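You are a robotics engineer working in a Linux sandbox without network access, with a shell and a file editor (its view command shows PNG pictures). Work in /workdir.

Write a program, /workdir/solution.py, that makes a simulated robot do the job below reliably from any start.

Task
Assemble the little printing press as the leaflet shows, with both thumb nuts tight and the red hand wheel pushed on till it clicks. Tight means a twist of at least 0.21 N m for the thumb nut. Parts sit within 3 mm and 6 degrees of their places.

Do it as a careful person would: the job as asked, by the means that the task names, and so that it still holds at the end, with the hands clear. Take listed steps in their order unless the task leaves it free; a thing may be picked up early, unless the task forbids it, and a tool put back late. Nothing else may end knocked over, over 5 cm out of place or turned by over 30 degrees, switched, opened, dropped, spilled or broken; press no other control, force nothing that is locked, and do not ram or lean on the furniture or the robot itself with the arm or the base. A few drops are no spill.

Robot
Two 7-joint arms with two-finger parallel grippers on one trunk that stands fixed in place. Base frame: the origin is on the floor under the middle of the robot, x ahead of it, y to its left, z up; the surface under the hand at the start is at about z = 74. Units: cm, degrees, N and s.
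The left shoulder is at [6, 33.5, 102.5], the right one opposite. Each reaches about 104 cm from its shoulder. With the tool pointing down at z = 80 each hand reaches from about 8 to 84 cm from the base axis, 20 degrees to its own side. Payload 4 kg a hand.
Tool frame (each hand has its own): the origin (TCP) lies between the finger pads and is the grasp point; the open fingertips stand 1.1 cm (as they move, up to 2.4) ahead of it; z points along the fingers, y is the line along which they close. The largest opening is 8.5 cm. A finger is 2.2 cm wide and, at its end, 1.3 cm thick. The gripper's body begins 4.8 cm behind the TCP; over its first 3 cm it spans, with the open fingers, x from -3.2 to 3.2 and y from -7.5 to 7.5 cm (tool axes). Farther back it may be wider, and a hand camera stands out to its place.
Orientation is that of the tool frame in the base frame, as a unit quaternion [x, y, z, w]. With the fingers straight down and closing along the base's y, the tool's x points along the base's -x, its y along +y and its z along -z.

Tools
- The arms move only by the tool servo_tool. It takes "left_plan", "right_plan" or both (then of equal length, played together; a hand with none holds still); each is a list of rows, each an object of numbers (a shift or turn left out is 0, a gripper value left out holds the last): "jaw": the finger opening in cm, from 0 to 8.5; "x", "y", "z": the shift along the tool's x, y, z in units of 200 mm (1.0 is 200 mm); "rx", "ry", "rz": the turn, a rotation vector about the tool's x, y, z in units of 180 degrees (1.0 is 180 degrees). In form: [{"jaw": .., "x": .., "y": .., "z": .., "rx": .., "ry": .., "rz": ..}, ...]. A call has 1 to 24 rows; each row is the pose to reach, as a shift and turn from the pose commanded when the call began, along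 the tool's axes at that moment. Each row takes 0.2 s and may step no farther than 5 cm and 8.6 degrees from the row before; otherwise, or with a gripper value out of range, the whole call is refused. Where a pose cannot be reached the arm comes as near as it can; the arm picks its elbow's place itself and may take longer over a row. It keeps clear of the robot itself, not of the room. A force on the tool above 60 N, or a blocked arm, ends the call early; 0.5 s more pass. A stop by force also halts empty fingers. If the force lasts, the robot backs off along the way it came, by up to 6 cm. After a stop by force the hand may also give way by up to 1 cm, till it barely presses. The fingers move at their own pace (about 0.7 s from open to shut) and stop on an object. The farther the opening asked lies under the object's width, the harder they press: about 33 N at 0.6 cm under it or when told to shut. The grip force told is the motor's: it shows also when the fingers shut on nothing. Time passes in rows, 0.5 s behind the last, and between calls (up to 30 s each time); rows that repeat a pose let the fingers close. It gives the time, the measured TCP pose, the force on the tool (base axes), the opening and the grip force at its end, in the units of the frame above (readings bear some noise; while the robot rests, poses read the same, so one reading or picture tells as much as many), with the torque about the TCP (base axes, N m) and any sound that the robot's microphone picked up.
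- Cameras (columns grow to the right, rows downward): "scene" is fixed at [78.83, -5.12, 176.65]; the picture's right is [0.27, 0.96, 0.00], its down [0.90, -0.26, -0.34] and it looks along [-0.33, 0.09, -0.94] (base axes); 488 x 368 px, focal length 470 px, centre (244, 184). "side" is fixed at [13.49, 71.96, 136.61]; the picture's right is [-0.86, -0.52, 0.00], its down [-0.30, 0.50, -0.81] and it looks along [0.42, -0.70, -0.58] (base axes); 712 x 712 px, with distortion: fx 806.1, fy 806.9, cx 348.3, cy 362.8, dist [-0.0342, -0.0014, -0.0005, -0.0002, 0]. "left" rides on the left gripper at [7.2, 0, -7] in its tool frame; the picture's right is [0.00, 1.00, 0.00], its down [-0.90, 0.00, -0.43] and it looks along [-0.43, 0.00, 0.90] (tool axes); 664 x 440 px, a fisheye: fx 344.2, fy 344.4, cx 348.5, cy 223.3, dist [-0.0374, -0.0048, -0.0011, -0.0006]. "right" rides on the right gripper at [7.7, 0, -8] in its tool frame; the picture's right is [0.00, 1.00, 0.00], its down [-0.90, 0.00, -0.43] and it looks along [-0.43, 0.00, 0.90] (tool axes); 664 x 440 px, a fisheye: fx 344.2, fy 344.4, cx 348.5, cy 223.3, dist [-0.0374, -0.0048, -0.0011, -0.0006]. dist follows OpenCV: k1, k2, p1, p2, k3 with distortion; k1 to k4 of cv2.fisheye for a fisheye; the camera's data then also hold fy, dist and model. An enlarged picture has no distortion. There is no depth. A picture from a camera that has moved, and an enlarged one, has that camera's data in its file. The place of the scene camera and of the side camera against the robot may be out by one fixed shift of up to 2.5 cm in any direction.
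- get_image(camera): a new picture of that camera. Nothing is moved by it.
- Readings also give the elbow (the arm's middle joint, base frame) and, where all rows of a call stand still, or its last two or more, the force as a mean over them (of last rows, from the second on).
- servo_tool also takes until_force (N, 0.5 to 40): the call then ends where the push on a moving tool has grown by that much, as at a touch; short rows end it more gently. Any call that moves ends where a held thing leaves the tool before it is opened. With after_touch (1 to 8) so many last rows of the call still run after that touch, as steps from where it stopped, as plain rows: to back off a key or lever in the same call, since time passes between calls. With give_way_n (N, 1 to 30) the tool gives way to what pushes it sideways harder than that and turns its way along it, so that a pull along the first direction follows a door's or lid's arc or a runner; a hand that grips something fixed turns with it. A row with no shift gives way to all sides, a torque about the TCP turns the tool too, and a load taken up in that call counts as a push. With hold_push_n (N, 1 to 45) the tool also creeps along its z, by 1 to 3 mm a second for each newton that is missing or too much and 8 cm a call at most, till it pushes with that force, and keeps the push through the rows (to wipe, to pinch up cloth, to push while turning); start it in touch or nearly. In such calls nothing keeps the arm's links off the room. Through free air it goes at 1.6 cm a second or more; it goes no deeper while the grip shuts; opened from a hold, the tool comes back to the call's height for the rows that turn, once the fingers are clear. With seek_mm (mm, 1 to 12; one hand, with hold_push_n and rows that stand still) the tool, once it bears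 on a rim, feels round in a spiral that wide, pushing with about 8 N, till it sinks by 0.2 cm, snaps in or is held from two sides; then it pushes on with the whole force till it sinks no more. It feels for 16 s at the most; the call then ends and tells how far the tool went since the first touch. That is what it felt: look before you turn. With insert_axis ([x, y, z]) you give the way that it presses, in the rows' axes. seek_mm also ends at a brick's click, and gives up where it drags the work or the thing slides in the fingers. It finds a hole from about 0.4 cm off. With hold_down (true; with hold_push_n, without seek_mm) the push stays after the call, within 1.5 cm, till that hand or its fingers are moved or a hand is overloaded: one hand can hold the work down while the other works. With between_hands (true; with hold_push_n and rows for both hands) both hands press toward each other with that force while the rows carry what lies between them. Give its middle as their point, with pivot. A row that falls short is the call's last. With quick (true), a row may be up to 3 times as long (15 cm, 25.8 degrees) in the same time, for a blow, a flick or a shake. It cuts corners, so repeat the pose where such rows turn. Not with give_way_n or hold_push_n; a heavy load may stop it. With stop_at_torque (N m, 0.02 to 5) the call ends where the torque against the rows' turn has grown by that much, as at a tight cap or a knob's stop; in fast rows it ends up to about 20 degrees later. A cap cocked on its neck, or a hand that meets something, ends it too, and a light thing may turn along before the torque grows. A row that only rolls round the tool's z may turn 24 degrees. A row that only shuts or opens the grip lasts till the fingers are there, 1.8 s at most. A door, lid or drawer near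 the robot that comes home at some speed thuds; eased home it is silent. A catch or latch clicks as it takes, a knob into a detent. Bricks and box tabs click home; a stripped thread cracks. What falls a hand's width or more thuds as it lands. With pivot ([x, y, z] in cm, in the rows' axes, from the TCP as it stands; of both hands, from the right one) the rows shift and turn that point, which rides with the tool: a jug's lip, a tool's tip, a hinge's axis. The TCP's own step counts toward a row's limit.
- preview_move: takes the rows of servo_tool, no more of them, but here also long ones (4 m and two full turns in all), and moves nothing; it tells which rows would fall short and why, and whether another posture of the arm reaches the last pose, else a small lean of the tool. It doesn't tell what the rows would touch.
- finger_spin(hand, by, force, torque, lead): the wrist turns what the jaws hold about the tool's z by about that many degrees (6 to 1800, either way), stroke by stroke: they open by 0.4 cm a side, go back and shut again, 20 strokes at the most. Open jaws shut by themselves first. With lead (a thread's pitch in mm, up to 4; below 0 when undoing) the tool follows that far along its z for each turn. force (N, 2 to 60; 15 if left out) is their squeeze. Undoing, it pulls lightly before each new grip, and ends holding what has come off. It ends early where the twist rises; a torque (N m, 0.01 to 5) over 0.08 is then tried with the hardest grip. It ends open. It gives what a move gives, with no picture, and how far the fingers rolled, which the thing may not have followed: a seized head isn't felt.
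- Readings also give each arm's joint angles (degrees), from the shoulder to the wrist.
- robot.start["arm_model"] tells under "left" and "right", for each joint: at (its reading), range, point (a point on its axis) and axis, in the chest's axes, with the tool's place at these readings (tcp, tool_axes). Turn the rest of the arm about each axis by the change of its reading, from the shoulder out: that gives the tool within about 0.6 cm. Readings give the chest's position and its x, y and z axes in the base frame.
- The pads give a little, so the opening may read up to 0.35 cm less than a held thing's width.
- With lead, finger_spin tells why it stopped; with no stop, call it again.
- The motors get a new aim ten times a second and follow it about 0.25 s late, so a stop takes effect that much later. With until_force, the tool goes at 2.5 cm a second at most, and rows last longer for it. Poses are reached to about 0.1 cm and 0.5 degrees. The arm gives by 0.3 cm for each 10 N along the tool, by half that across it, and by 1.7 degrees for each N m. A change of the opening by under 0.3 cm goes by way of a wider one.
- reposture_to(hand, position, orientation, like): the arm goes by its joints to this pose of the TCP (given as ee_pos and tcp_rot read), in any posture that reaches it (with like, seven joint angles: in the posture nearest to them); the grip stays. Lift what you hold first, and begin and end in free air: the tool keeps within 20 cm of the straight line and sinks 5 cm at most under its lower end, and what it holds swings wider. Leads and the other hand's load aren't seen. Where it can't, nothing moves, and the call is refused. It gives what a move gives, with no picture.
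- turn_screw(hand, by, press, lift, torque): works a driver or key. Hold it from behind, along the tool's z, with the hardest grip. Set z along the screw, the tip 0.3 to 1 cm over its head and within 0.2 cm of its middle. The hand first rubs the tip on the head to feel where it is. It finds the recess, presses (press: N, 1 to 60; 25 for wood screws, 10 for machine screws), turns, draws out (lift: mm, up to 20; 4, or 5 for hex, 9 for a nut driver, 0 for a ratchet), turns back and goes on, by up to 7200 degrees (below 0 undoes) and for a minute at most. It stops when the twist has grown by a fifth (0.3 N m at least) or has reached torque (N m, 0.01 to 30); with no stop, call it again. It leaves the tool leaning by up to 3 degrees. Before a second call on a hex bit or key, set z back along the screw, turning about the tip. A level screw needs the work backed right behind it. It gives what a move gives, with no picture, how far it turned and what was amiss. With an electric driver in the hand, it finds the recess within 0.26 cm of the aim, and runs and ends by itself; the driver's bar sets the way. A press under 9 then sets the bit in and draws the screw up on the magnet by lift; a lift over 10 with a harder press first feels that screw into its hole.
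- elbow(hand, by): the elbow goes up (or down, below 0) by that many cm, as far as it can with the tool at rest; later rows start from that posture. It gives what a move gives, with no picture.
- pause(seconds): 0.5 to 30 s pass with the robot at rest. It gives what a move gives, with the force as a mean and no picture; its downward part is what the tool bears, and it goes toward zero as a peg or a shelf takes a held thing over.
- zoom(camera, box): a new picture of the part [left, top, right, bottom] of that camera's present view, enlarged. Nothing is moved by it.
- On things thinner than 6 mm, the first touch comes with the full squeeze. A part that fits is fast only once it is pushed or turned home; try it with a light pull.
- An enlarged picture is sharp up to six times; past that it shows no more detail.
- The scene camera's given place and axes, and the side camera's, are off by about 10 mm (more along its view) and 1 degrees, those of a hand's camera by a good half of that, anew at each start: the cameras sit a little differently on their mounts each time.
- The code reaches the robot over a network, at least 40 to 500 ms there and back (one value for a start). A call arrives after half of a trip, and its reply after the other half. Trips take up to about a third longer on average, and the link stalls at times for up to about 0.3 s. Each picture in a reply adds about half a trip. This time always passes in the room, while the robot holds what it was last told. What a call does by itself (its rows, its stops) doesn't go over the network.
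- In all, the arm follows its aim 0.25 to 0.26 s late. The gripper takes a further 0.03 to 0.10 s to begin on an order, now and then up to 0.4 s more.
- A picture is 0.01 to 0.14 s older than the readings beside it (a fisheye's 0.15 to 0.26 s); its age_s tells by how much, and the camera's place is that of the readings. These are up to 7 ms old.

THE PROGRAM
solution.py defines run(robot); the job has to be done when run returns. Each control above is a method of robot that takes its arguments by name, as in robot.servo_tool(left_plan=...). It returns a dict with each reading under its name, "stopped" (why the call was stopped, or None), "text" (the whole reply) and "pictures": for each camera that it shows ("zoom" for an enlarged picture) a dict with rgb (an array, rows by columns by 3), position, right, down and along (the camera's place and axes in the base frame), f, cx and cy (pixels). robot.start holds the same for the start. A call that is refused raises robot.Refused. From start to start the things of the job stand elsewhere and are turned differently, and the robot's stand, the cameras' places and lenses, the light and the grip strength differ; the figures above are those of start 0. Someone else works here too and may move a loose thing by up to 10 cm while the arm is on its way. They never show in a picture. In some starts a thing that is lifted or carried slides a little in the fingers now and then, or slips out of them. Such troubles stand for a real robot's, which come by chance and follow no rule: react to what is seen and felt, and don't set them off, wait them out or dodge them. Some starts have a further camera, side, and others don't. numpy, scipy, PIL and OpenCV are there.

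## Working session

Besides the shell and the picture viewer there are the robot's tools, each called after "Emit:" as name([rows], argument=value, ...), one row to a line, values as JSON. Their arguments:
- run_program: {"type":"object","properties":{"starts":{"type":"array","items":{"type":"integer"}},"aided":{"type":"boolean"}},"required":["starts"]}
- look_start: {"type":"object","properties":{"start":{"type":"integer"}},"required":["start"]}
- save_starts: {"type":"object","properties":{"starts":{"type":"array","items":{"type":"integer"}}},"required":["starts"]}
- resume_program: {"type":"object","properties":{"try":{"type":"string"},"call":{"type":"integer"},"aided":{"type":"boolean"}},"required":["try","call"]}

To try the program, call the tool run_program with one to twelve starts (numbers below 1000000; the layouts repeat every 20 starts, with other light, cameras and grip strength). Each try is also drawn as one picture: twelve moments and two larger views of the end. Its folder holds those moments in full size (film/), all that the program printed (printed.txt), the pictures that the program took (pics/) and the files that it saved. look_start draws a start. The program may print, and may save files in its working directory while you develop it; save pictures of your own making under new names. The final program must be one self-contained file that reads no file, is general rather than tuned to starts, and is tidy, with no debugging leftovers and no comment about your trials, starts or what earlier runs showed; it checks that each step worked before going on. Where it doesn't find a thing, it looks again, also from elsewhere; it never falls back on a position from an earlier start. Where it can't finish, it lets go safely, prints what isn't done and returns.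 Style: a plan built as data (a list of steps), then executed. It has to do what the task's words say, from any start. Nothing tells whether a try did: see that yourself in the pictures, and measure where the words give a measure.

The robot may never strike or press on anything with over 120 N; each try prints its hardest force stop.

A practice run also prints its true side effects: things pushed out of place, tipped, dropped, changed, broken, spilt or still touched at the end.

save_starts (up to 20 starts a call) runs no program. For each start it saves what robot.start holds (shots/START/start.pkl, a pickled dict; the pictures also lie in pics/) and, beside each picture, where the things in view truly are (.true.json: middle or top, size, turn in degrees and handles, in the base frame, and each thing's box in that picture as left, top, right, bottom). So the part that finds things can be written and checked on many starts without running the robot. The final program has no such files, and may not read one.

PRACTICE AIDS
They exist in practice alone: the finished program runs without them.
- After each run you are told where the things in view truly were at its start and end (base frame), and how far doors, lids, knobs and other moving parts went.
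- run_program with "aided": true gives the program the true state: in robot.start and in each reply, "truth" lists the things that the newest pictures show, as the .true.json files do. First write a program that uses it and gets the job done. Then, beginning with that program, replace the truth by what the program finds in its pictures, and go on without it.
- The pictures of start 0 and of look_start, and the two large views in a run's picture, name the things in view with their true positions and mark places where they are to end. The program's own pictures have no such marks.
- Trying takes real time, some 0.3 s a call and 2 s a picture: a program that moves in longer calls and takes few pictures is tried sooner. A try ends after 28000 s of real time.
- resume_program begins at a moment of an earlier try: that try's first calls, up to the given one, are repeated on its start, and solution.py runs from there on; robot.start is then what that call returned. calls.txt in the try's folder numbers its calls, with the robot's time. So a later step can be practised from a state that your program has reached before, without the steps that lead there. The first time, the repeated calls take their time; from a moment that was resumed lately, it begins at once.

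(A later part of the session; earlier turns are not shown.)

```bash
cd /workdir; cut -c1-200 runs/011_start124/notes.txt | head -150
```

```text
#2 8s parked left [34 48.01 112.01] [-13.1 0.1 15.3 92.8 0.1 87.1 28.4]
#4 15s parked right [34.05 -47.99 112.03] [-54.1 1.2 -26.2 91.8 0.6 86.9 28]
#7 19s outlook right [48.02 -35.45 108.05] [-13.2 17.8 -26.4 82.2 20.1 85.3 -104.6]
#10 23s outlook right [47.99 -7.37 108.1] [22.9 33.8 -30.1 59 24.6 100.2 -137.6]
#12 33s parked right [34.01 -48.02 111.99] [-48.2 1.1 -20.1 91.9 0.4 87 28]
#15 37s outlook left [47.91 35.34 108.21] [10 14.9 5.7 83.7 11.1 82.3 -96.3]
#18 41s outlook left [47.7 7.37 108.3] [37.3 30.8 -0.3 59.5 9.8 97.7 -126.7]
#18 41s frame [40 0 74.6] -3 leaflet [61.72 0.1 74.3] 1
#22 47s calibration left -90 52 [40.48 -1.1 73.89] 0.83 [-16.5 21.4 -28.8 119.5 -36.5 41.1 -72.2]
#25 52s calibration left -90 2 [40.48 -0.13 73.43] 0.79 [57 40.8 7 63.8 5.4 88.3 -142.1]
#28 57s calibration left -180 25 [39.59 -0.27 73.51] 0.8 [28.6 35.6 -17.6 73.1 5.9 77.9 -45]
#31 62s calibration left -270 25 [39.92 0.61 73.52] 0.82 [30 38.2 -37.4 74.9 25.6 80.5 22]
#31 62s calibrated left [40.2 0 74.64] [-0.02 0.02 -0.16] [-0.03 0.12 -1.26] [0.75 0.74 0.73 0.76]
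#33 68s parked left [33.98 48 112] [-7.9 -0.2 20.7 93.1 -0.1 86.9 28.4]
#36 73s calibration right -90 52 [39.71 -0.15 75.01] 0.87 [-10.8 20.8 -21.5 119.5 -39.8 42.6 -68.8]
#39 76s calibration right -90 2 [39.71 0.2 75.09] 0.89 [58.5 39.5 10.3 66.5 3.9 87.6 -140.5]
#42 81s calibration right -180 25 [40.18 -0.49 75.12] 0.82 [30.6 34.2 -14.4 75.2 3.7 76 -44]
#45 86s calibration right -270 25 [40.69 -0.03 75.11] 0.86 [30.2 36.9 -34.2 76 23.4 79 24.2]
#45 86s calibrated right [40.2 -0 74.66] [-0.07 0 -0] [-0.4 -0.39 0.36] [0.75 0.87 0.79 0.82]
#45 86s board [-0.01 -0.01 -0] 0.04
#45 86s STEP lay the steel roller in the lower slots
#47 99s parked right [33.98 -48.06 111.97] [-45 0.9 -16.5 92.1 0.1 86.9 28.6]
#56 107s examined steel roller [37.29 17.1 75.96] [38.22 16.93 76.66] -0.14 0.11 0.72 [69.3 16.5 19 131.2 21.2 23.9 -69.9]
#56 107s grasps 126 [2.01 2.01 2.51 2.51 6.24 6.26 9.99 9.99] [4 4 3 3 3 3 3 3]
#56 107s grasp left [38.21 16.93 78.23] -0.14 0.11 2.8 True
#62 120s again [-0 0.02 -0.02] 0.66
#65 125s shut [0 0.02 0.03] 2.76 [-1 2.6 1.3]
#68 128s in hand [0.03 0.02 1.54] moved [0.02 0.02 -0] [-0 0.19 -0.04] 0.83 2.76
#73 134s in hand [0.04 0.02 1.53] moved [0.01 0.01 -0.01] [-0 -0.04 -0.03] 0.85 2.76
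#73 134s refit [-0.02 0.01 -0] -0.1 0.79
#81 141s entry [-0.1 -0.06 -0.02] 0.26 [12.3 45.4 -54.8 94.8 42 62 100.3]
#84 155s fed 4 0.03 [-0.03 -0.03 0.03] [-0.2 0.5 -2] None
#88 159s confirm steel roller [-0.01 -0.04 0.01] 0.49 0.88
#88 159s STEP lay the bed on the steel roller
#98 191s examined press bed [48.69 35.1 75.96] [48.51 35.02 75.07] -14.36 1.05 0.73 [-44.7 45.6 -63 91.2 40.4 74.7 154.2]
#98 191s grasps 55 [2.59 2.59 3.09 3.09 6.59 6.59 7.09 7.09] [1 1 4 4 3 3 0 0]
#98 191s grasp left [47.04 29.41 76.99] -104.36 1.05 5.6 True
#104 205s again [0.02 -0.01 0.09] 0.95
#107 210s shut [0.02 -0.01 -0.02] 5.61 [-0.4 -0.4 -0.3]
#110 213s in hand [5.79 0.04 1.98] moved [0.01 0.03 0.02] [-0.26 0.2 -0.03] 0.93 5.61
#115 222s in hand [5.74 0.04 2.47] moved [-0.04 -0 0.48] [0.15 -4.55 0.02] 0.91 5.61
#115 222s refit [0.08 0.03 -0] -0.05 0.81
#121 228s entry [-0.01 -0.04 0.01] 0.19 [55.6 44.3 9.4 85 -4.7 54.9 -135.9]
#122 231s fed 4 -0.01 [0.09 -0.06 -0.01] [-0.6 0.4 -0.1] None
#126 234s confirm press bed [0.06 -0.03 -0] 0.21 0.97
#126 234s STEP set the fern block in the bed
#136 260s examined fern block [55.89 12.6 75.96] [56.01 12.99 75.32] -89.09 1.68 0.78 [20.8 39.1 -3.9 82.6 2.2 58.3 -70]
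#136 260s grasps 37 [0.14 8.64 8.64 25.14 26.56 26.56 33.04 33.64] [0 15 15 0 0 0 0 17]
#136 260s grasp left [56.05 12.93 77.67] 0.91 1.68 3.6 True
#145 276s again [-0.01 0.03 -0.02] 0.87
#148 280s shut [-0.02 0.01 0.03] 3.6 [0.7 0.7 0.1]
#151 283s in hand [-0.05 0.02 2.32] moved [-0.07 0.02 0] [-0.12 0.52 0.09] 0.96 3.6
#156 293s in hand [-0.06 0.03 2.33] moved [-0.01 0.01 0] [-0.07 -0.12 -0.05] 0.9 3.6
#156 293s refit [-0.06 -0.02 -0] -0.03 0.78
#164 300s entry [0.02 0.01 -0.05] 0.3 [28.7 46.3 -34.8 88.2 31.1 55.3 16.6]
#165 303s fed 4 -0.09 [0.07 0.01 -0.09] [-0.1 1 0.7] None
#169 306s confirm fern block [0.02 -0.08 -0.02] 0.66 0.94
#169 306s STEP lay the rubber roller in the upper slots
#171 334s parked left [33.95 48.01 112.02] [-9.4 -0.2 19.1 93 0.1 87 28.4]
#179 342s examined rubber roller [37.89 -17.1 75.96] [38.2 -17.04 76.87] -0.04 0.26 0.84 [37.2 12.6 -18.6 126.9 32.6 35.6 -80.9]
#179 342s grasps 126 [0.02 0.02 1.02 1.02 1.02 1.02 1.52 1.52] [0 0 0 0 0 0 1 1]
#179 342s grasp right [38.19 -17.04 78.44] -0.04 0.26 2.8 True
#186 357s again [0 -0 0.01] 0.85
#189 362s shut [0.04 0.04 0.13] 2.75 [0.4 -0.9 -0.4]
#192 365s in hand [0.02 -0.01 1.44] moved [0.06 -0.01 0] [-0 -0.16 0.07] 0.89 2.75
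#197 371s in hand [0.05 -0.03 1.46] moved [0.04 -0.02 0.01] [0 1.57 -0.17] 0.62 2.75
#197 371s refit [-0.01 -0.03 0] 0.05 0.78
#202 376s entry [0.02 0.03 -0.02] 0.47 [9.1 49.4 -63 95.7 49.8 65.6 93.5]
#204 382s fed 4 0.36 [0.04 -0.01 0.36] [1.3 0.9 0] None
#205 384s fed 8 0.23 [0.02 -0.02 0.23] [-0.4 0.3 -0.1] None
#206 401s t: 400.8
left_ee_pos: [33.99, 48.0, 112.02]
left_tcp_rot: [1.0, 0.0, 0.0, -0.002]
left_ft_force: [0.5, 0.0, 0.4]
left_mean force: [-0.02, -0.03, 0.02]
left_torque: [0.0, 0.01, -0.01]
left_finger_gap: 4.61
left_grip_force: 0.1
left_joint angles: [-9.3, -0.1, 19.0, 93.0, 0.2, 87.0, 28.4]
left_elbow: [5.83, 33.57, 144.57]
right_ee_pos: [40.08, -0.04, 83.88]
right_tcp_rot: [-0.001, 1.0, 0.008, 0.017]
right_ft_force: [0.5, 1.4, 1.3]
right_mean force: [-0.26, 1.29, 6.2]
right_torque: [0.0, 0.0, -0.02]
right_finger_gap: 2.72
right_grip_force: 22.3
right_joint angles: [10.0, 50.6, -59.4, 98.7, 51.7, 60.0, 92.4]
right_elbow: [38.18, -28.04, 129.68]
right joints allow a turn about the tool's z of: [360.0, -90.0]
the right tool went since the first touch: [-0.15, -0.04, -0.07]
chest position: [0.01, -0.01, 102.47]
chest axes: [[1.0, 0.0, 0.0], [0.0, 1.0, 0.0], [0.0, 0.0, 1.0]]
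stopped in row 3 (right hand): it sank and bears again, or is held from two sides; the commanded pose is now the measured one
#206 401s fed 0 0.17 [0 0 0.17] [0.5 1.4 1.3] None
#210 404s confirm rubber roller [-0.05 -0.01 -0.01] 0.15 0.89
#210 404s STEP slide the far bearing in
#212 441s parked right [34.02 -48.03 112.04] [-49.7 1.3 -21.8 91.7 0.6 87.2 28]
#220 450s examined bearing [30.39 5.1 75.96] [30.5 4.86 75.4] 122.97 0.91 0.73 [88.9 18.8 7.6 134.2 32.8 28.3 -110.8]
#220 450s grasps 69 [29.18 29.18 29.58 30.08 30.23 30.23 30.58 30.6] [0 0 9 8 0 0 7 6]
#220 450s grasp left [29.45 4.16 77.65] 32.9 29.14 2.06 False
#225 462s again [-0.01 0 0.02] 0.55
#228 466s shut [0.05 0.11 0.05] 2.08 [-1.4 -0.9 0.8]
#231 469s in hand [-0.08 0.04 2.53] moved [-0.03 0.04 -0] [0.17 -0.26 0.14] 0.66 2.08
#235 484s laid [40.21 16.15 75.44] [0.03 0.16 -0.02]
#246 493s examined bearing [40.21 16.15 75.44] [40.25 16.19 75.43] 122.89 1.43 0.7 [-22.1 62 -66.7 84 40 75 101]
#246 493s grasps 143 [1.12 1.12 4.79 4.79 5.72 5.72 25.12 25.12] [0 0 0 0 2 2 0 0]
#246 493s grasp left [40.23 16.25 78.01] 32.89 1.43 2.06 True
#252 502s again [0 -0 -0.02] 0.73
#255 507s shut [-0.06 -0.53 -0.14] 2.17 [2.3 -6.4 0.5]
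#258 510s in hand [0.1 0.02 2.72] moved [0.03 0.02 0.01] [0.01 -0.7 0.14] 0.53 2.17
#263 517s in hand [0.09 0.01 2.72] moved [-0.01 -0.01 0] [-0.1 1.24 0.12] 0.54 2.17
#263 517s refit [-0.03 0 -0] -0 0.82
#268 522s entry [-0.04 0.02 -0.03] 0.45 [15 44.4 -46.8 87.4 36.3 64.1 20.2]
#269 524s fed 4 1.17 [0.14 0.04 1.17] [1.3 0.3 -0.2] None
#270 529s fed 8 -0.03 [0.04 0.03 -0.03] [2 3 3.9] None
#274 532s confirm bearing [-0.02 -0.03 -0] 0.26 0.83
#274 532s STEP slide the near bearing in
#276 569s parked left [34.01 48.03 112.03] [-8.1 0 20.3 92.8 0.1 87.2 28.5]
#284 576s examined bearing [38.49 -35.1 75.96] [38.12 -34.57 75.47] 98.57 2.96 0.73 [-41.7 14.4 -41.6 132.1 10.5 34.2 37.7]
#284 576s grasps 212 [1.25 1.25 4.77 4.77 4.78 4.78 25.25 25.25] [0 0 0 0 0 0 0 0]
#284 576s grasp right [38.14 -34.7 78.05] 8.57 2.96 2.06 True
#288 589s again [0.01 -0.01 -0.01] 0.79
#291 594s shut [0 0.01 -0.04] 2.14 [-1.1 0.5 0.5]
#294 597s in hand [-0.01 -0.01 2.64] moved [-0.02 -0.01 0.01] [0.04 -0.52 -0.11] 0.69 2.14
#300 610s in hand [-0.03 -0 2.64] moved [-0.01 0 0] [0.06 1.95 -0.14] 0.76 2.14
#300 610s refit [0.04 -0.01 0] 0.08 0.83
#306 615s entry [-0 -0.01 0.07] 0.14 [43.7 28.5 -4.2 101.9 1.2 48.7 -138.3]
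#308 621s fed 4 -0.03 [0.01 0.01 -0.03] [-0.9 0.6 0.5] None
#312 624s confirm bearing [0.05 -0.04 0] 0.92 0.81
#312 624s STEP set the top plate on the studs
#321 661s examined top plate [48.09 -37.8 75.96] [48.51 -37.8 75.1] 99.28 0.43 0.87 [0.6 29.5 1.9 93.9 4.9 56.5 -92.2]
#321 661s grasps 53 [0.04 0.04 1.04 1.04 1.54 1.54 2.54 2.54] [0 0 0 0 0 0 2 2]
#321 661s grasp right [48.5 -37.8 76.8] 99.28 0.43 5.8 True
#325 668s again [-0 0.02 0.06] 0.92
#328 674s shut [0.01 0.01 0.09] 5.78 [0 -0.3 -0.1]
#331 677s in hand [0 -0 1.6] moved [0.02 -0 -0] [-0.11 -0.01 -0.04] 0.98 5.78
#335 683s in hand [-0 -0 1.6] moved [-0.01 0 -0.01] [-0.1 0.03 -0.02] 0.93 5.78
#335 683s refit [-0.13 0 0] 0.04 0.53
#340 687s entry [-0.01 0.04 -0.07] 0.17 [26.7 34.1 -26.9 93.8 17.9 56.1 -59.5]
#341 690s fed 4 1.12 [0.02 -0.02 1.12] [1.3 -0.3 -0.9] None
#342 695s fed 8 -0.02 [0.01 0.07 -0.02] [0.8 -1.1 1.5] None
#346 698s confirm top plate [0.02 0.08 0.01] 0.11 0.97
#346 698s STEP screw the far thumb nut tight
#348 736s parked right [33.99 -47.98 111.92] [-45 1.1 -16.9 92 0.3 87.1 27.9]
#356 743s examined thumb nut [63.99 29.1 75.96] [64.16 28.89 74.88] -5.54 3.33 0.8 [9.1 43.8 9.9 74.6 -7.7 62.7 1.5]
#356 743s grasps 165 [1.28 1.28 1.78 1.78 3.98 4.04 4.5 4.5] [2 2 1 1 1 1 2 2]
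#356 743s grasp left [64.18 29.25 76.96] -95.6 11.71 2.9 True
#361 756s again [-0.01 -0.02 -0.02] 0.88
#364 761s shut [0.02 0.02 -0.11] 2.89 [-0.6 -0.3 0.4]
```

```bash
cd /workdir; cut -c1-190 runs/011_start124/notes.txt | sed -n 151,200p; echo; grep -n "stroke\|twists\|STEP screw\|STEP push\|fed\|push\|confirm" runs/011_start127/notes.txt | cut -c1-190 | tail -42
```

```text
#367 764s in hand [0.02 0.01 2.21] moved [-0.03 0.01 -0.01] [-0.04 -0.19 0.02] 0.87 2.89
#372 773s in hand [0.01 0.02 2.21] moved [-0.01 0.01 -0] [-0.16 -0.15 0.05] 0.91 2.89
#372 773s refit [0.11 -0.01 -0] 0.07 0.8
#378 778s entry [-0.01 -0 -0.01] 0.31 [43.7 28.7 19.4 100.5 -29.9 49.4 -98.4]
#379 780s fed 4 0.72 [0.02 -0.06 0.72] [0.6 -0.4 -0.2] None
#388 797s stroke [44.58 1.95 89.11] 87.01 2.8 [2.5 -1.1 0] [0.03 0 0.01] [77.6 52.1 74.1 91.5 -51.2 76.7 13] None
#396 810s stroke [44.41 1.99 89.01] 86.94 2.91 [0.1 0.8 -0.5] [0.03 0.03 0.03] [70.1 41.8 53.3 91.7 -36.2 65.2 103.7] None
#404 822s stroke [44.39 2.04 89.07] 86.87 3.01 [-2.1 0 0.8] [0.02 -0.05 0] [6.8 87.1 -117 89.1 87.4 117.2 175.3] None
#412 830s stroke [44.39 1.95 89.02] 86.8 2.96 [5.2 -1.3 -0.4] [-0.02 -0.11 0.03] [6.7 87.5 -117.5 89.4 87.7 117 175.3] None
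#420 839s stroke [44.38 2.04 88.97] 86.73 3.02 [3.8 -0.6 0.3] [-0.02 -0.06 0] [6.7 87.1 -116.9 89.6 87.5 116.9 175.5] None
#428 846s stroke [44.38 1.89 88.93] 86.66 2.98 [2.6 -0.5 -0.4] [-0.05 -0.05 0] [6.9 87.5 -117.3 89.3 87.8 117.2 175.2] None
#436 854s stroke [44.38 1.99 88.79] 86.59 2.98 [4.9 -1.7 -0.7] [0 0.05 0.01] [6.9 87.3 -116.7 89.3 87.7 117.1 175.5] None
#444 862s stroke [44.37 1.95 88.8] 86.52 3.02 [3.6 -0.6 0.9] [-0.02 -0.03 -0.02] [6.9 87.7 -117.3 89.2 87.8 117.3 175.3] None
#451 869s stroke [44.39 1.98 88.68] 86.45 2.98 [2.9 -0.3 0.6] [-0.02 0.01 -0.01] [6.8 87.7 -117.1 89.3 87.8 117.1 175.7] None
#459 876s stroke [44.35 1.96 88.6] 86.38 3.03 [3.3 0.4 0.2] [0.01 -0.03 0.03] [6.7 87.6 -116.8 89.5 87.8 116.8 175.2] None
#467 885s stroke [44.37 2.04 88.54] 86.36 3.01 [0.4 -1.3 0] [-0.08 0.03 0] [6.6 88.1 -117.5 89.6 88 117.1 175.5] None
#472 890s stroke [44.37 2.02 88.47] 86.36 3 [2.6 -1.1 0.2] [0.04 0.04 0.01] [6.7 87.9 -117 89.4 87.8 116.9 175.6] None
#480 897s stroke [44.34 1.96 88.63] 86.36 3.01 [4.6 -1.5 1.4] [0 -0.05 0] [6.8 87.5 -116.7 89.6 87.8 116.8 175.3] None
#488 906s stroke [44.36 1.95 88.53] 86.36 3 [3.1 -1.8 0.7] [-0.02 0.01 0.03] [6.9 87.9 -117.2 89.5 88.1 117.1 175.5] None
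#496 915s stroke [44.34 2.02 88.52] 86.36 2.97 [4.5 -2.5 0.1] [0.01 0.04 0.03] [6.6 87.7 -116.9 90 88 116.7 175.5] None
#504 922s stroke [44.4 2.23 88.56] 86.36 3.01 [1.1 0.3 0] [-0.06 0 0.02] [6.4 87.7 -116.8 89.3 87.3 116.7 175.6] None
#506 924s SETBACK the thumb nut does not come tight
#517 942s examined thumb nut [44.41 1.92 87.08] [44.37 2.01 86.92] -1.51 1.78 0.8 [45.1 53.8 -26.5 43.4 29.6 101.2 -150.2]
#517 942s grasps 672 [0.15 0.15 0.15 0.15 0.15 0.15 0.15 0.15] [0 0 0 0 0 0 0 0]
#517 942s grasp left [44.38 2.07 89.03] 88.49 1.78 2.9 True
#521 969s again [-0.01 0 -0.01] 0.82
#524 974s shut [-0.02 -0.03 0.05] 3.01 [-2.1 -0.7 -0.1]
#525 975s SETBACK the left arm was stopped: stopped in row 3 (left hand): the force on the tool changed by as much as was asked; the commanded pose now lies on the row's line, as far along a
#527 978s SETBACK the left arm was stopped: stopped in row 1 (left hand): the held thing left the tool; the commanded pose is now the measured one
#532 987s outlook left [47.98 35.05 106.89] [-21.5 19.8 -39.6 84.4 24.8 84.3 -109.9]
#535 991s outlook left [48.07 7.1 106.9] [18.3 36.4 -40.9 60.2 30.5 100.5 -142.2]
#537 1001s parked left [33.98 48.05 112.02] [-8 0 20.5 92.9 0.1 87.1 28.4]
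#541 1007s outlook right [47.71 -34.98 108.54] [-10.7 16.8 -23.6 82.3 19 85.5 -104.2]
#544 1010s outlook right [47.67 -7.06 108.54] [24.4 33.4 -27.9 58.2 23.3 100.8 -137]
#553 1030s examined thumb nut [48.09 -17.7 75.96] [48.09 -17.7 75.5] 26.3 0.54 0.82 [5.4 39.9 -30.3 88 26.5 61.7 -134.1]
#553 1030s grasps 417 [0.04 0.04 0.04 0.04 1.04 1.04 1.04 1.04] [0 0 0 0 0 0 0 0]
#553 1030s grasp right [48.1 -17.68 77.62] 146.3 0.54 2.9 True
#559 1047s again [0 0.01 0.03] 0.8
#562 1052s shut [-0.02 0.02 0.07] 2.99 [0.4 -0.9 -0.5]
#565 1055s in hand [-0.01 0.01 2.04] moved [-0.03 0 0] [0.18 -0.47 0.01] 0.86 2.99
#569 1060s in hand [0.02 0 2.04] moved [0.03 -0 -0] [0.18 0.21 -0.01] 0.82 2.99
#569 1060s refit [0.01 0.01 0] -0.37 0.68
#574 1064s entry [0.04 0.04 -0.03] 0.22 [17.2 43.9 -45.9 83.2 33.5 66.6 -98.9]
#575 1065s fed 4 1.55 [-0.03 -0.06 1.55] [0.7 0.6 1.4] None
#576 1067s fed 8 1.64 [-0.11 -0.08 1.64] [0.5 -1 1.5] None
#577 1084s t: 1084.0
left_ee_pos: [33.96, 47.98, 112.0]
left_tcp_rot: [1.0, 0.001, -0.001, -0.001]
left_ft_force: [0.2, 0.4, 0.3]
left_mean force: [0.04, 0.03, 0.05]

92:#281 553s confirm bearing [-0 0.06 -0.01] 0.87 0.86
121:#390 822s fed 4 0.01 [-0.02 0.03 0.01] [0.9 -0.7 0] None
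122:#394 826s confirm bearing [-0.04 0.06 -0] 0.84 0.87
133:#428 901s fed 4 0 [0.01 -0.05 0] [0.2 0.7 -0.4] None
134:#432 904s confirm top plate [0.02 -0.05 -0] 0.26 0.97
135:#432 904s STEP screw the far thumb nut tight
145:#464 997s fed 4 0.74 [-0.05 -0.01 0.74] [0.2 -1 0.5] None
146:#471 1010s stroke [39.41 -3.01 89.24] 87.01 2.93 [0.3 4.2 0.4] [0.12 -0.01 0.05] [66.9 31.6 37.5 100.4 -22.7 55.6 -57.5] None
147:#479 1024s stroke [39.38 -2.95 89.11] 86.94 3.01 [-0.5 2.2 -0.6] [0.15 -0.04 0.03] [28.6 30.3 -19.4 98.8 12.1 53 -121.3] None
148:#487 1039s stroke [39.42 -3.04 89.01] 86.87 2.8 [3 -1.7 -0.2] [-0.02 0 0.02] [9.8 38.8 -50.8 98.5 34.3 59.4 -108.7] None
149:#495 1055s stroke [39.39 -2.99 88.91] 86.8 2.77 [3.1 -2.3 1.1] [-0.08 0.07 0.01] [6.5 42.8 -58.8 98.1 40.8 63.3 -94.5] None
150:#500 1068s stroke [39.41 -3.02 88.96] 86.73 2.97 [3 1.1 3] [-0.04 0.06 0.01] [4.9 44.4 -62.4 98.5 43.7 64.6 -92] None
151:#504 1080s stroke [39.42 -3.01 88.81] 86.66 2.92 [3.4 0.6 -0.1] [-0.03 0.02 0.03] [4.1 45.8 -64.4 98.6 45.5 65.6 -90.3] None
152:#512 1095s stroke [39.37 -3.02 88.92] 86.59 2.91 [1.6 -0.7 3.5] [-0.03 -0.02 0.02] [3.1 47.7 -67.7 98.4 47.8 67.8 -91.4] None
153:#520 1110s stroke [39.31 -3 88.75] 86.52 2.98 [-0.8 -0.1 3] [0.01 -0.02 0.03] [2.6 49.4 -70 98.3 49.7 69.5 -90.5] None
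154:#528 1126s stroke [39.34 -3.01 88.59] 86.45 2.81 [-3.7 -2.2 2] [-0.03 0.16 0.03] [2.8 49.2 -69.3 98.4 49.4 68.9 -89.1] None
155:#536 1141s stroke [39.33 -2.98 88.59] 86.38 3 [0 -0.1 3.8] [-0.03 0.01 0] [2.3 50.5 -71.3 98.4 51.1 70.3 -90.6] None
156:#544 1154s stroke [39.38 -2.99 88.53] 86.34 2.83 [-0.5 0.1 0.3] [-0.17 -0.08 -0.1] [0.3 61.3 -85.2 97.8 61.5 82.2 -17.1] stopped in row 16 (right hand): the torque grew by the amount ask
157:#552 1164s twists [0.14 0.18 0.12 0.21 0.27 0.29 0.26 0.38]
158:#556 1171s stroke [39.43 -2.98 88.47] 86.34 2.77 [-0.6 1.3 0.3] [0.03 0.03 -0.39] [1 72.8 -98.9 98.3 71.5 95.8 94.7] stopped in row 3 (right hand): the torque grew by the amount asked; t
159:#558 1173s twists [0.36 0.42]
160:#562 1176s confirm thumb nut [0.02 -0.02 0] 3.39 0.92
161:#562 1176s STEP screw the near thumb nut tight
171:#602 1270s fed 4 0.69 [0 0.04 0.69] [0 -0.2 0.2] None
172:#612 1285s stroke [30.96 -7.01 89.21] 86.96 3.01 [0.1 3.3 0.3] [0 -0.02 0.02] [2.2 33.5 -63.1 114.6 37.2 54.7 -64.3] None
173:#620 1300s stroke [31.04 -7.03 89.06] 86.89 3.01 [1.6 3.1 -0.4] [-0.03 -0.01 0.03] [4.8 31.1 -58 114.7 33.8 52.6 -85.4] None
174:#628 1315s stroke [30.96 -7.03 88.95] 86.82 2.8 [0.4 3.3 0.6] [-0.02 0.01 0.02] [3 33 -61.4 114.6 36.3 53.9 -91.4] None
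175:#636 1330s stroke [30.92 -7 88.91] 86.75 2.99 [-2.2 -2.4 0.4] [0 0.03 0.01] [1.6 35 -64.3 114.4 38.3 55.5 -91.6] None
176:#641 1344s stroke [31.01 -7.03 88.89] 86.68 2.78 [-0.4 -0.5 -0.3] [-0.03 0.02 -0.03] [1 36.2 -66.5 114.5 40.6 56.7 -91.5] None
177:#645 1355s stroke [30.94 -7 88.76] 86.61 3 [-0.1 -1.8 0.6] [0.02 -0.02 0.02] [0.4 38 -68.8 114.5 42.7 58.2 -91.5] None
178:#653 1371s stroke [30.92 -7.02 88.59] 86.54 2.88 [2.6 2.1 0.7] [0.05 -0.02 0.01] [-0.8 40.1 -71.6 114.9 45.2 59.6 -91.7] None
179:#661 1386s stroke [30.93 -7.03 88.64] 86.47 2.93 [-2.5 -1.1 4.6] [-0.05 0.1 0.01] [-0.5 39.9 -71.3 114.7 44.9 59.6 -89.1] None
180:#665 1398s stroke [30.9 -7 88.57] 86.4 2.92 [-2.7 -2.1 0.4] [0 0.1 0.03] [0.6 38 -68.1 114.6 42.4 57.7 -86.4] None
181:#673 1414s stroke [30.95 -7.04 88.44] 86.34 2.92 [-3 2.2 0.7] [-0.01 0 0.02] [-0.6 39.3 -70 114.9 44 58.2 -89.1] None
182:#678 1425s stroke [30.98 -7.03 88.46] 86.34 2.92 [-0.9 0.9 0.1] [0.07 0.1 -0.14] [-3.1 52.6 -85.5 114.2 55.7 72.4 -33.7] stopped in row 17 (right hand): the torque grew by the amount ask
183:#686 1434s twists [0.07 0.02 -0.06 -0.04 -0.02 0.08 0 0.12]
184:#692 1442s stroke [31.01 -6.99 88.5] 86.34 2.96 [-0.2 1.2 -0.6] [-0.14 -0.08 -0.04] [0.6 74 -106.6 114.7 68.5 97.9 96.5] stopped in row 2 (right hand): the torque grew by the amount aske
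185:#699 1450s twists [0.12 0.14 0.35 0.25 0.27 0.28 0.34]
186:#703 1453s confirm thumb nut [0 -0 -0] 1.85 0.79
187:#703 1453s STEP push the hand wheel on
205:#777 1635s fed 4 0.1 [-0.1 -0.01 0.03] [-0.4 0.9 -1.9] snap
206:#781 1639s confirm hand wheel [-0.08 0.02 0.01] 0.3 0.96
```

```bash
cd /workdir; sed -n '/STEP slide the near/,/STEP set the top/p' runs/011_start127/notes.txt | cut -c1-170; sed -n '/STEP slide the near/,/STEP set the top/p' runs/011_start120/notes.txt | cut -c1-170; sed -n '/STEP screw the far/,/stroke/p' runs/011_start129/notes.txt | cut -c1-170 | head -20; cat runs/011_start*/notes.txt | grep "in hand" | awk '{print}' | grep -v "moved \[-\?0\(\.0[0-9]\)\? -\?0\(\.0[0-9]\)\? -\?0\(\.0[0-9]\)\?\]" | cut -c1-150
```

```text
#281 553s STEP slide the near bearing in
#283 594s parked left [33.98 47.96 111.96] [-4 -0.4 24.3 93.4 0.2 86.8 28.4]
#292 602s examined bearing [28.99 -35.97 75.93] [28.79 -35.7 75.43] 77.6 0.97 0.71 [-83.4 22.9 -40.6 131.5 3.3 43 130.9]
#292 602s grasps 181 [9.58 9.58 10.8 10.8 11.71 11.71 25.08 25.08] [17 17 12 12 14 14 0 0]
#292 602s grasp right [29.43 -35.81 77.93] 167.49 14.5 2.06 True
#301 620s again [-0 -0 -0.01] 0.78
#305 626s SETBACK the right arm was stopped: stopped in row 5 (right hand): the force on the tool changed by as much as was asked; the commanded pose now lies on the row'
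#315 666s examined bearing [28.99 -35.97 75.93] [28.83 -35.75 75.43] 77.25 0.95 0.76 [42.9 16 9.4 134.8 14 43.2 -147.1]
#315 666s grasps 210 [9.67 9.67 25.08 25.08 26.08 26.08 27.08 27.08] [10 10 0 0 0 0 0 0]
#315 666s grasp right [29.53 -35.89 77.92] 167.22 15.92 2.06 True
#323 682s again [-0.02 0.02 0.01] 0.79
#327 689s SETBACK the right arm was stopped: stopped in row 6 (right hand): the force on the tool changed by as much as was asked; the commanded pose now lies on the row'
#337 730s examined bearing [28.99 -35.97 75.93] [28.83 -35.71 75.45] 76.84 0.29 0.78 [32.8 16.3 -2.8 134.2 18 44.2 -152.8]
#337 730s grasps 193 [9.75 9.75 25.02 25.02 26.02 26.02 26.6 26.6] [10 10 0 0 0 0 0 0]
#337 730s grasp right [28.42 -37.49 77.28] 76.86 44.71 1.96 False
#343 746s again [-0 0 -0.02] 0.82
#346 751s shut [-0.04 -0.08 -0.04] 1.99 [-0.1 -0.5 0.9]
#349 754s in hand [-0.02 0.01 2.63] moved [-0.05 0.01 -0.01] [-0.02 4.29 -0.03] 0.62 1.99
#353 767s laid [33.25 -37.06 75.45] [0.04 0.01 -0.06]
#364 777s examined bearing [33.25 -37.06 75.45] [33.26 -37.06 75.42] 79.44 2.85 0.74 [48.5 30.7 37.1 116.1 -3.1 46.6 -115.5]
#364 777s grasps 181 [1.74 1.74 5.18 5.18 6.36 6.36 25.24 25.24] [1 1 1 1 3 3 0 0]
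#364 777s grasp right [33.19 -37.17 78] -10.56 2.85 2.06 True
#370 794s again [0.01 -0.01 0.01] 0.77
#373 800s shut [-0.06 0.03 -0.02] 2.11 [0.2 -0.8 -0.3]
#376 803s in hand [0.07 -0 2.61] moved [-0.01 -0 0.01] [0.11 -0.11 -0] 0.66 2.11
#381 810s in hand [0.08 -0.01 2.61] moved [0.01 -0 0] [0.06 0.82 -0.38] 0.82 2.11
#381 810s refit [-0.01 0.01 -0] -0.08 0.75
#388 817s entry [0.11 -0.11 -0.06] 0.29 [35.6 23.6 -17.3 112.6 10.7 46.3 30.6]
#390 822s fed 4 0.01 [-0.02 0.03 0.01] [0.9 -0.7 0] None
#394 826s confirm bearing [-0.04 0.06 -0] 0.84 0.87
#394 826s STEP set the top plate on the studs
#264 612s STEP slide the near bearing in
#272 650s examined bearing [66.54 -5.98 75.93] [66.62 -5.73 75.56] 112.69 1.85 0.69 [-13.1 49.2 -43 87.6 35.2 40.4 6.2]
#272 650s grasps 19 [4.69 29.69 29.69 36.84 37.69 37.84 38.31 38.31] [0 1 1 0 0 0 0 0]
#272 650s grasp right [66 -5.91 78.06] 22.91 14.34 2.06 True
#279 665s again [-0 0.02 -0.12] 0.72
#282 671s shut [0.09 -0.1 0.01] 2.11 [-0.1 0.3 -0.2]
#285 674s in hand [-0.14 -0 2.58] moved [-0.05 -0 0] [-0.17 -1.58 -0.02] 0.65 2.11
#287 681s SETBACK the right arm was stopped: stopped in row 15 (right hand): the held thing left the tool; the commanded pose is now the measured one
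#292 691s outlook right [47.36 -35.16 106.68] [-7.1 15.9 -17.8 86.1 17.4 81.3 -102.9]
#296 697s outlook right [47.29 -7.18 106.81] [26.6 31.7 -22 63 20.1 95.9 -135.8]
#298 708s parked right [34 -48 111.99] [-43.4 1.1 -15.4 91.9 0.3 87.3 28.1]
#301 712s outlook left [48.49 35.99 108.48] [20.8 16.1 21.8 82.5 6.8 82.5 -90.5]
#304 717s outlook left [48.41 8.06 108.63] [44.2 30.8 14.9 59.4 3.3 97.2 -120.7]
#306 741s parked left [34.01 48 112.01] [-0.2 -0.5 28.2 93.3 0.3 86.9 28.1]
#317 755s examined bearing [62.04 -5.08 75.93] [62.19 -5.19 75.42] 47.65 4.2 0.73 [14.7 52.4 -26.6 62.5 21.8 70.1 -39.9]
#317 755s grasps 59 [1.35 4.74 25.35 26.28 27.28 28.28 33.11 33.11] [0 0 0 0 0 0 0 0]
#317 755s grasp right [62.04 -5.31 78] 137.65 4.2 2.06 True
#322 765s again [0 -0 0] 0.64
#325 771s shut [-0 -0.08 -0.01] 2.12 [0.1 -0.9 0.8]
#328 774s in hand [-0.01 0.01 2.6] moved [-0.01 0.01 0] [-0.02 -0.11 0.1] 0.58 2.12
#333 783s in hand [-0 -0.01 2.6] moved [0.01 -0.01 0] [-0.02 1.91 -0.06] 0.66 2.12
#333 783s refit [0.04 0.01 0] -0.07 0.77
#339 790s entry [-0.01 -0.02 0.05] 0.35 [33.9 37 -7.4 86.3 3.7 56.3 -131.7]
#341 796s fed 4 0.01 [-0.01 0.04 0.01] [0.3 -0.1 0.6] thud
#345 800s confirm bearing [-0.06 -0.02 0] 0.57 0.85
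#345 800s STEP set the top plate on the studs
#343 740s STEP screw the far thumb nut tight
#351 778s examined thumb nut [40.73 -32.76 75.94] [40.71 -32.8 75.58] 31.26 0.31 0.79 [6.2 11.9 8.2 131 3 34 -45.9]
#351 778s grasps 527 [0.03 0.03 0.03 0.03 0.03 0.03 0.03 0.03] [0 0 0 0 0 0 0 0]
#351 778s grasp right [40.7 -32.81 77.7] 31.26 0.31 2.9 True
#355 796s again [-0.01 0 -0] 0.66
#358 801s shut [-0.01 -0.05 -0.1] 0.01 [0.2 -0.4 -0.6]
#360 804s SETBACK the fingers did not close on the thumb nut
#370 843s examined thumb nut [40.73 -32.76 75.94] [40.93 -34.53 75.95] 83.82 99.58 0.14 [26.7 44 31.7 84.5 -13.2 72.2 -142.7]
#372 885s parked right [34.05 -48 112.03] [-39.1 0.8 -10.7 92.1 0 87 28.3]
#380 892s examined thumb nut [50.93 41.64 75.94] [51.12 41.53 75.47] 6.44 0.6 0.82 [11.5 31.7 31.9 102.1 -20 52.7 28.8]
#380 892s grasps 441 [0.05 0.05 0.05 0.05 0.55 0.55 0.55 0.55] [0 0 0 0 1 1 1 1]
#380 892s grasp left [51.13 41.51 77.59] 6.44 0.6 2.9 True
#386 916s again [0 -0 -0.01] 0.89
#389 921s shut [-0.07 0 -0.11] 3.01 [0 0.5 0.3]
#392 924s in hand [0.06 0 2.22] moved [-0.02 -0 -0] [-0.01 -0.46 0] 0.78 3.01
#397 938s in hand [0.06 0 2.23] moved [-0 0 0.01] [-0.05 1.42 -0] 0.87 3.01
#397 938s refit [-0 -0.03 0] 0.22 0.86
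#400 941s entry [0.01 -0.01 0.04] 0.17 [28.3 33.8 -5 87.4 4.4 58.2 115.6]
#401 943s fed 4 1.36 [0.07 -0.04 1.36] [0.7 1.4 1] None
#403 947s fed 8 0.71 [0.01 0.02 0.71] [0.6 0.5 1.2] None
#115 222s in hand [5.74 0.04 2.47] moved [-0.04 -0 0.48] [0.15 -4.55 0.02] 0.91 5.61
#584 1107s in hand [-0.19 -0.02 1.51] moved [-0.2 -0.02 -0.53] [-0.03 -0.06 -0] 0.49 2.99
#650 1251s in hand [-0.11 -0.01 1.62] moved [-0.15 0 -0.52] [-0.01 0.88 -0.03] 0.54 2.79
#149 310s in hand [0.1 -0.03 2.36] moved [0.16 -0.02 0.03] [0.06 1.9 -0.06] 0.61 3.6
```

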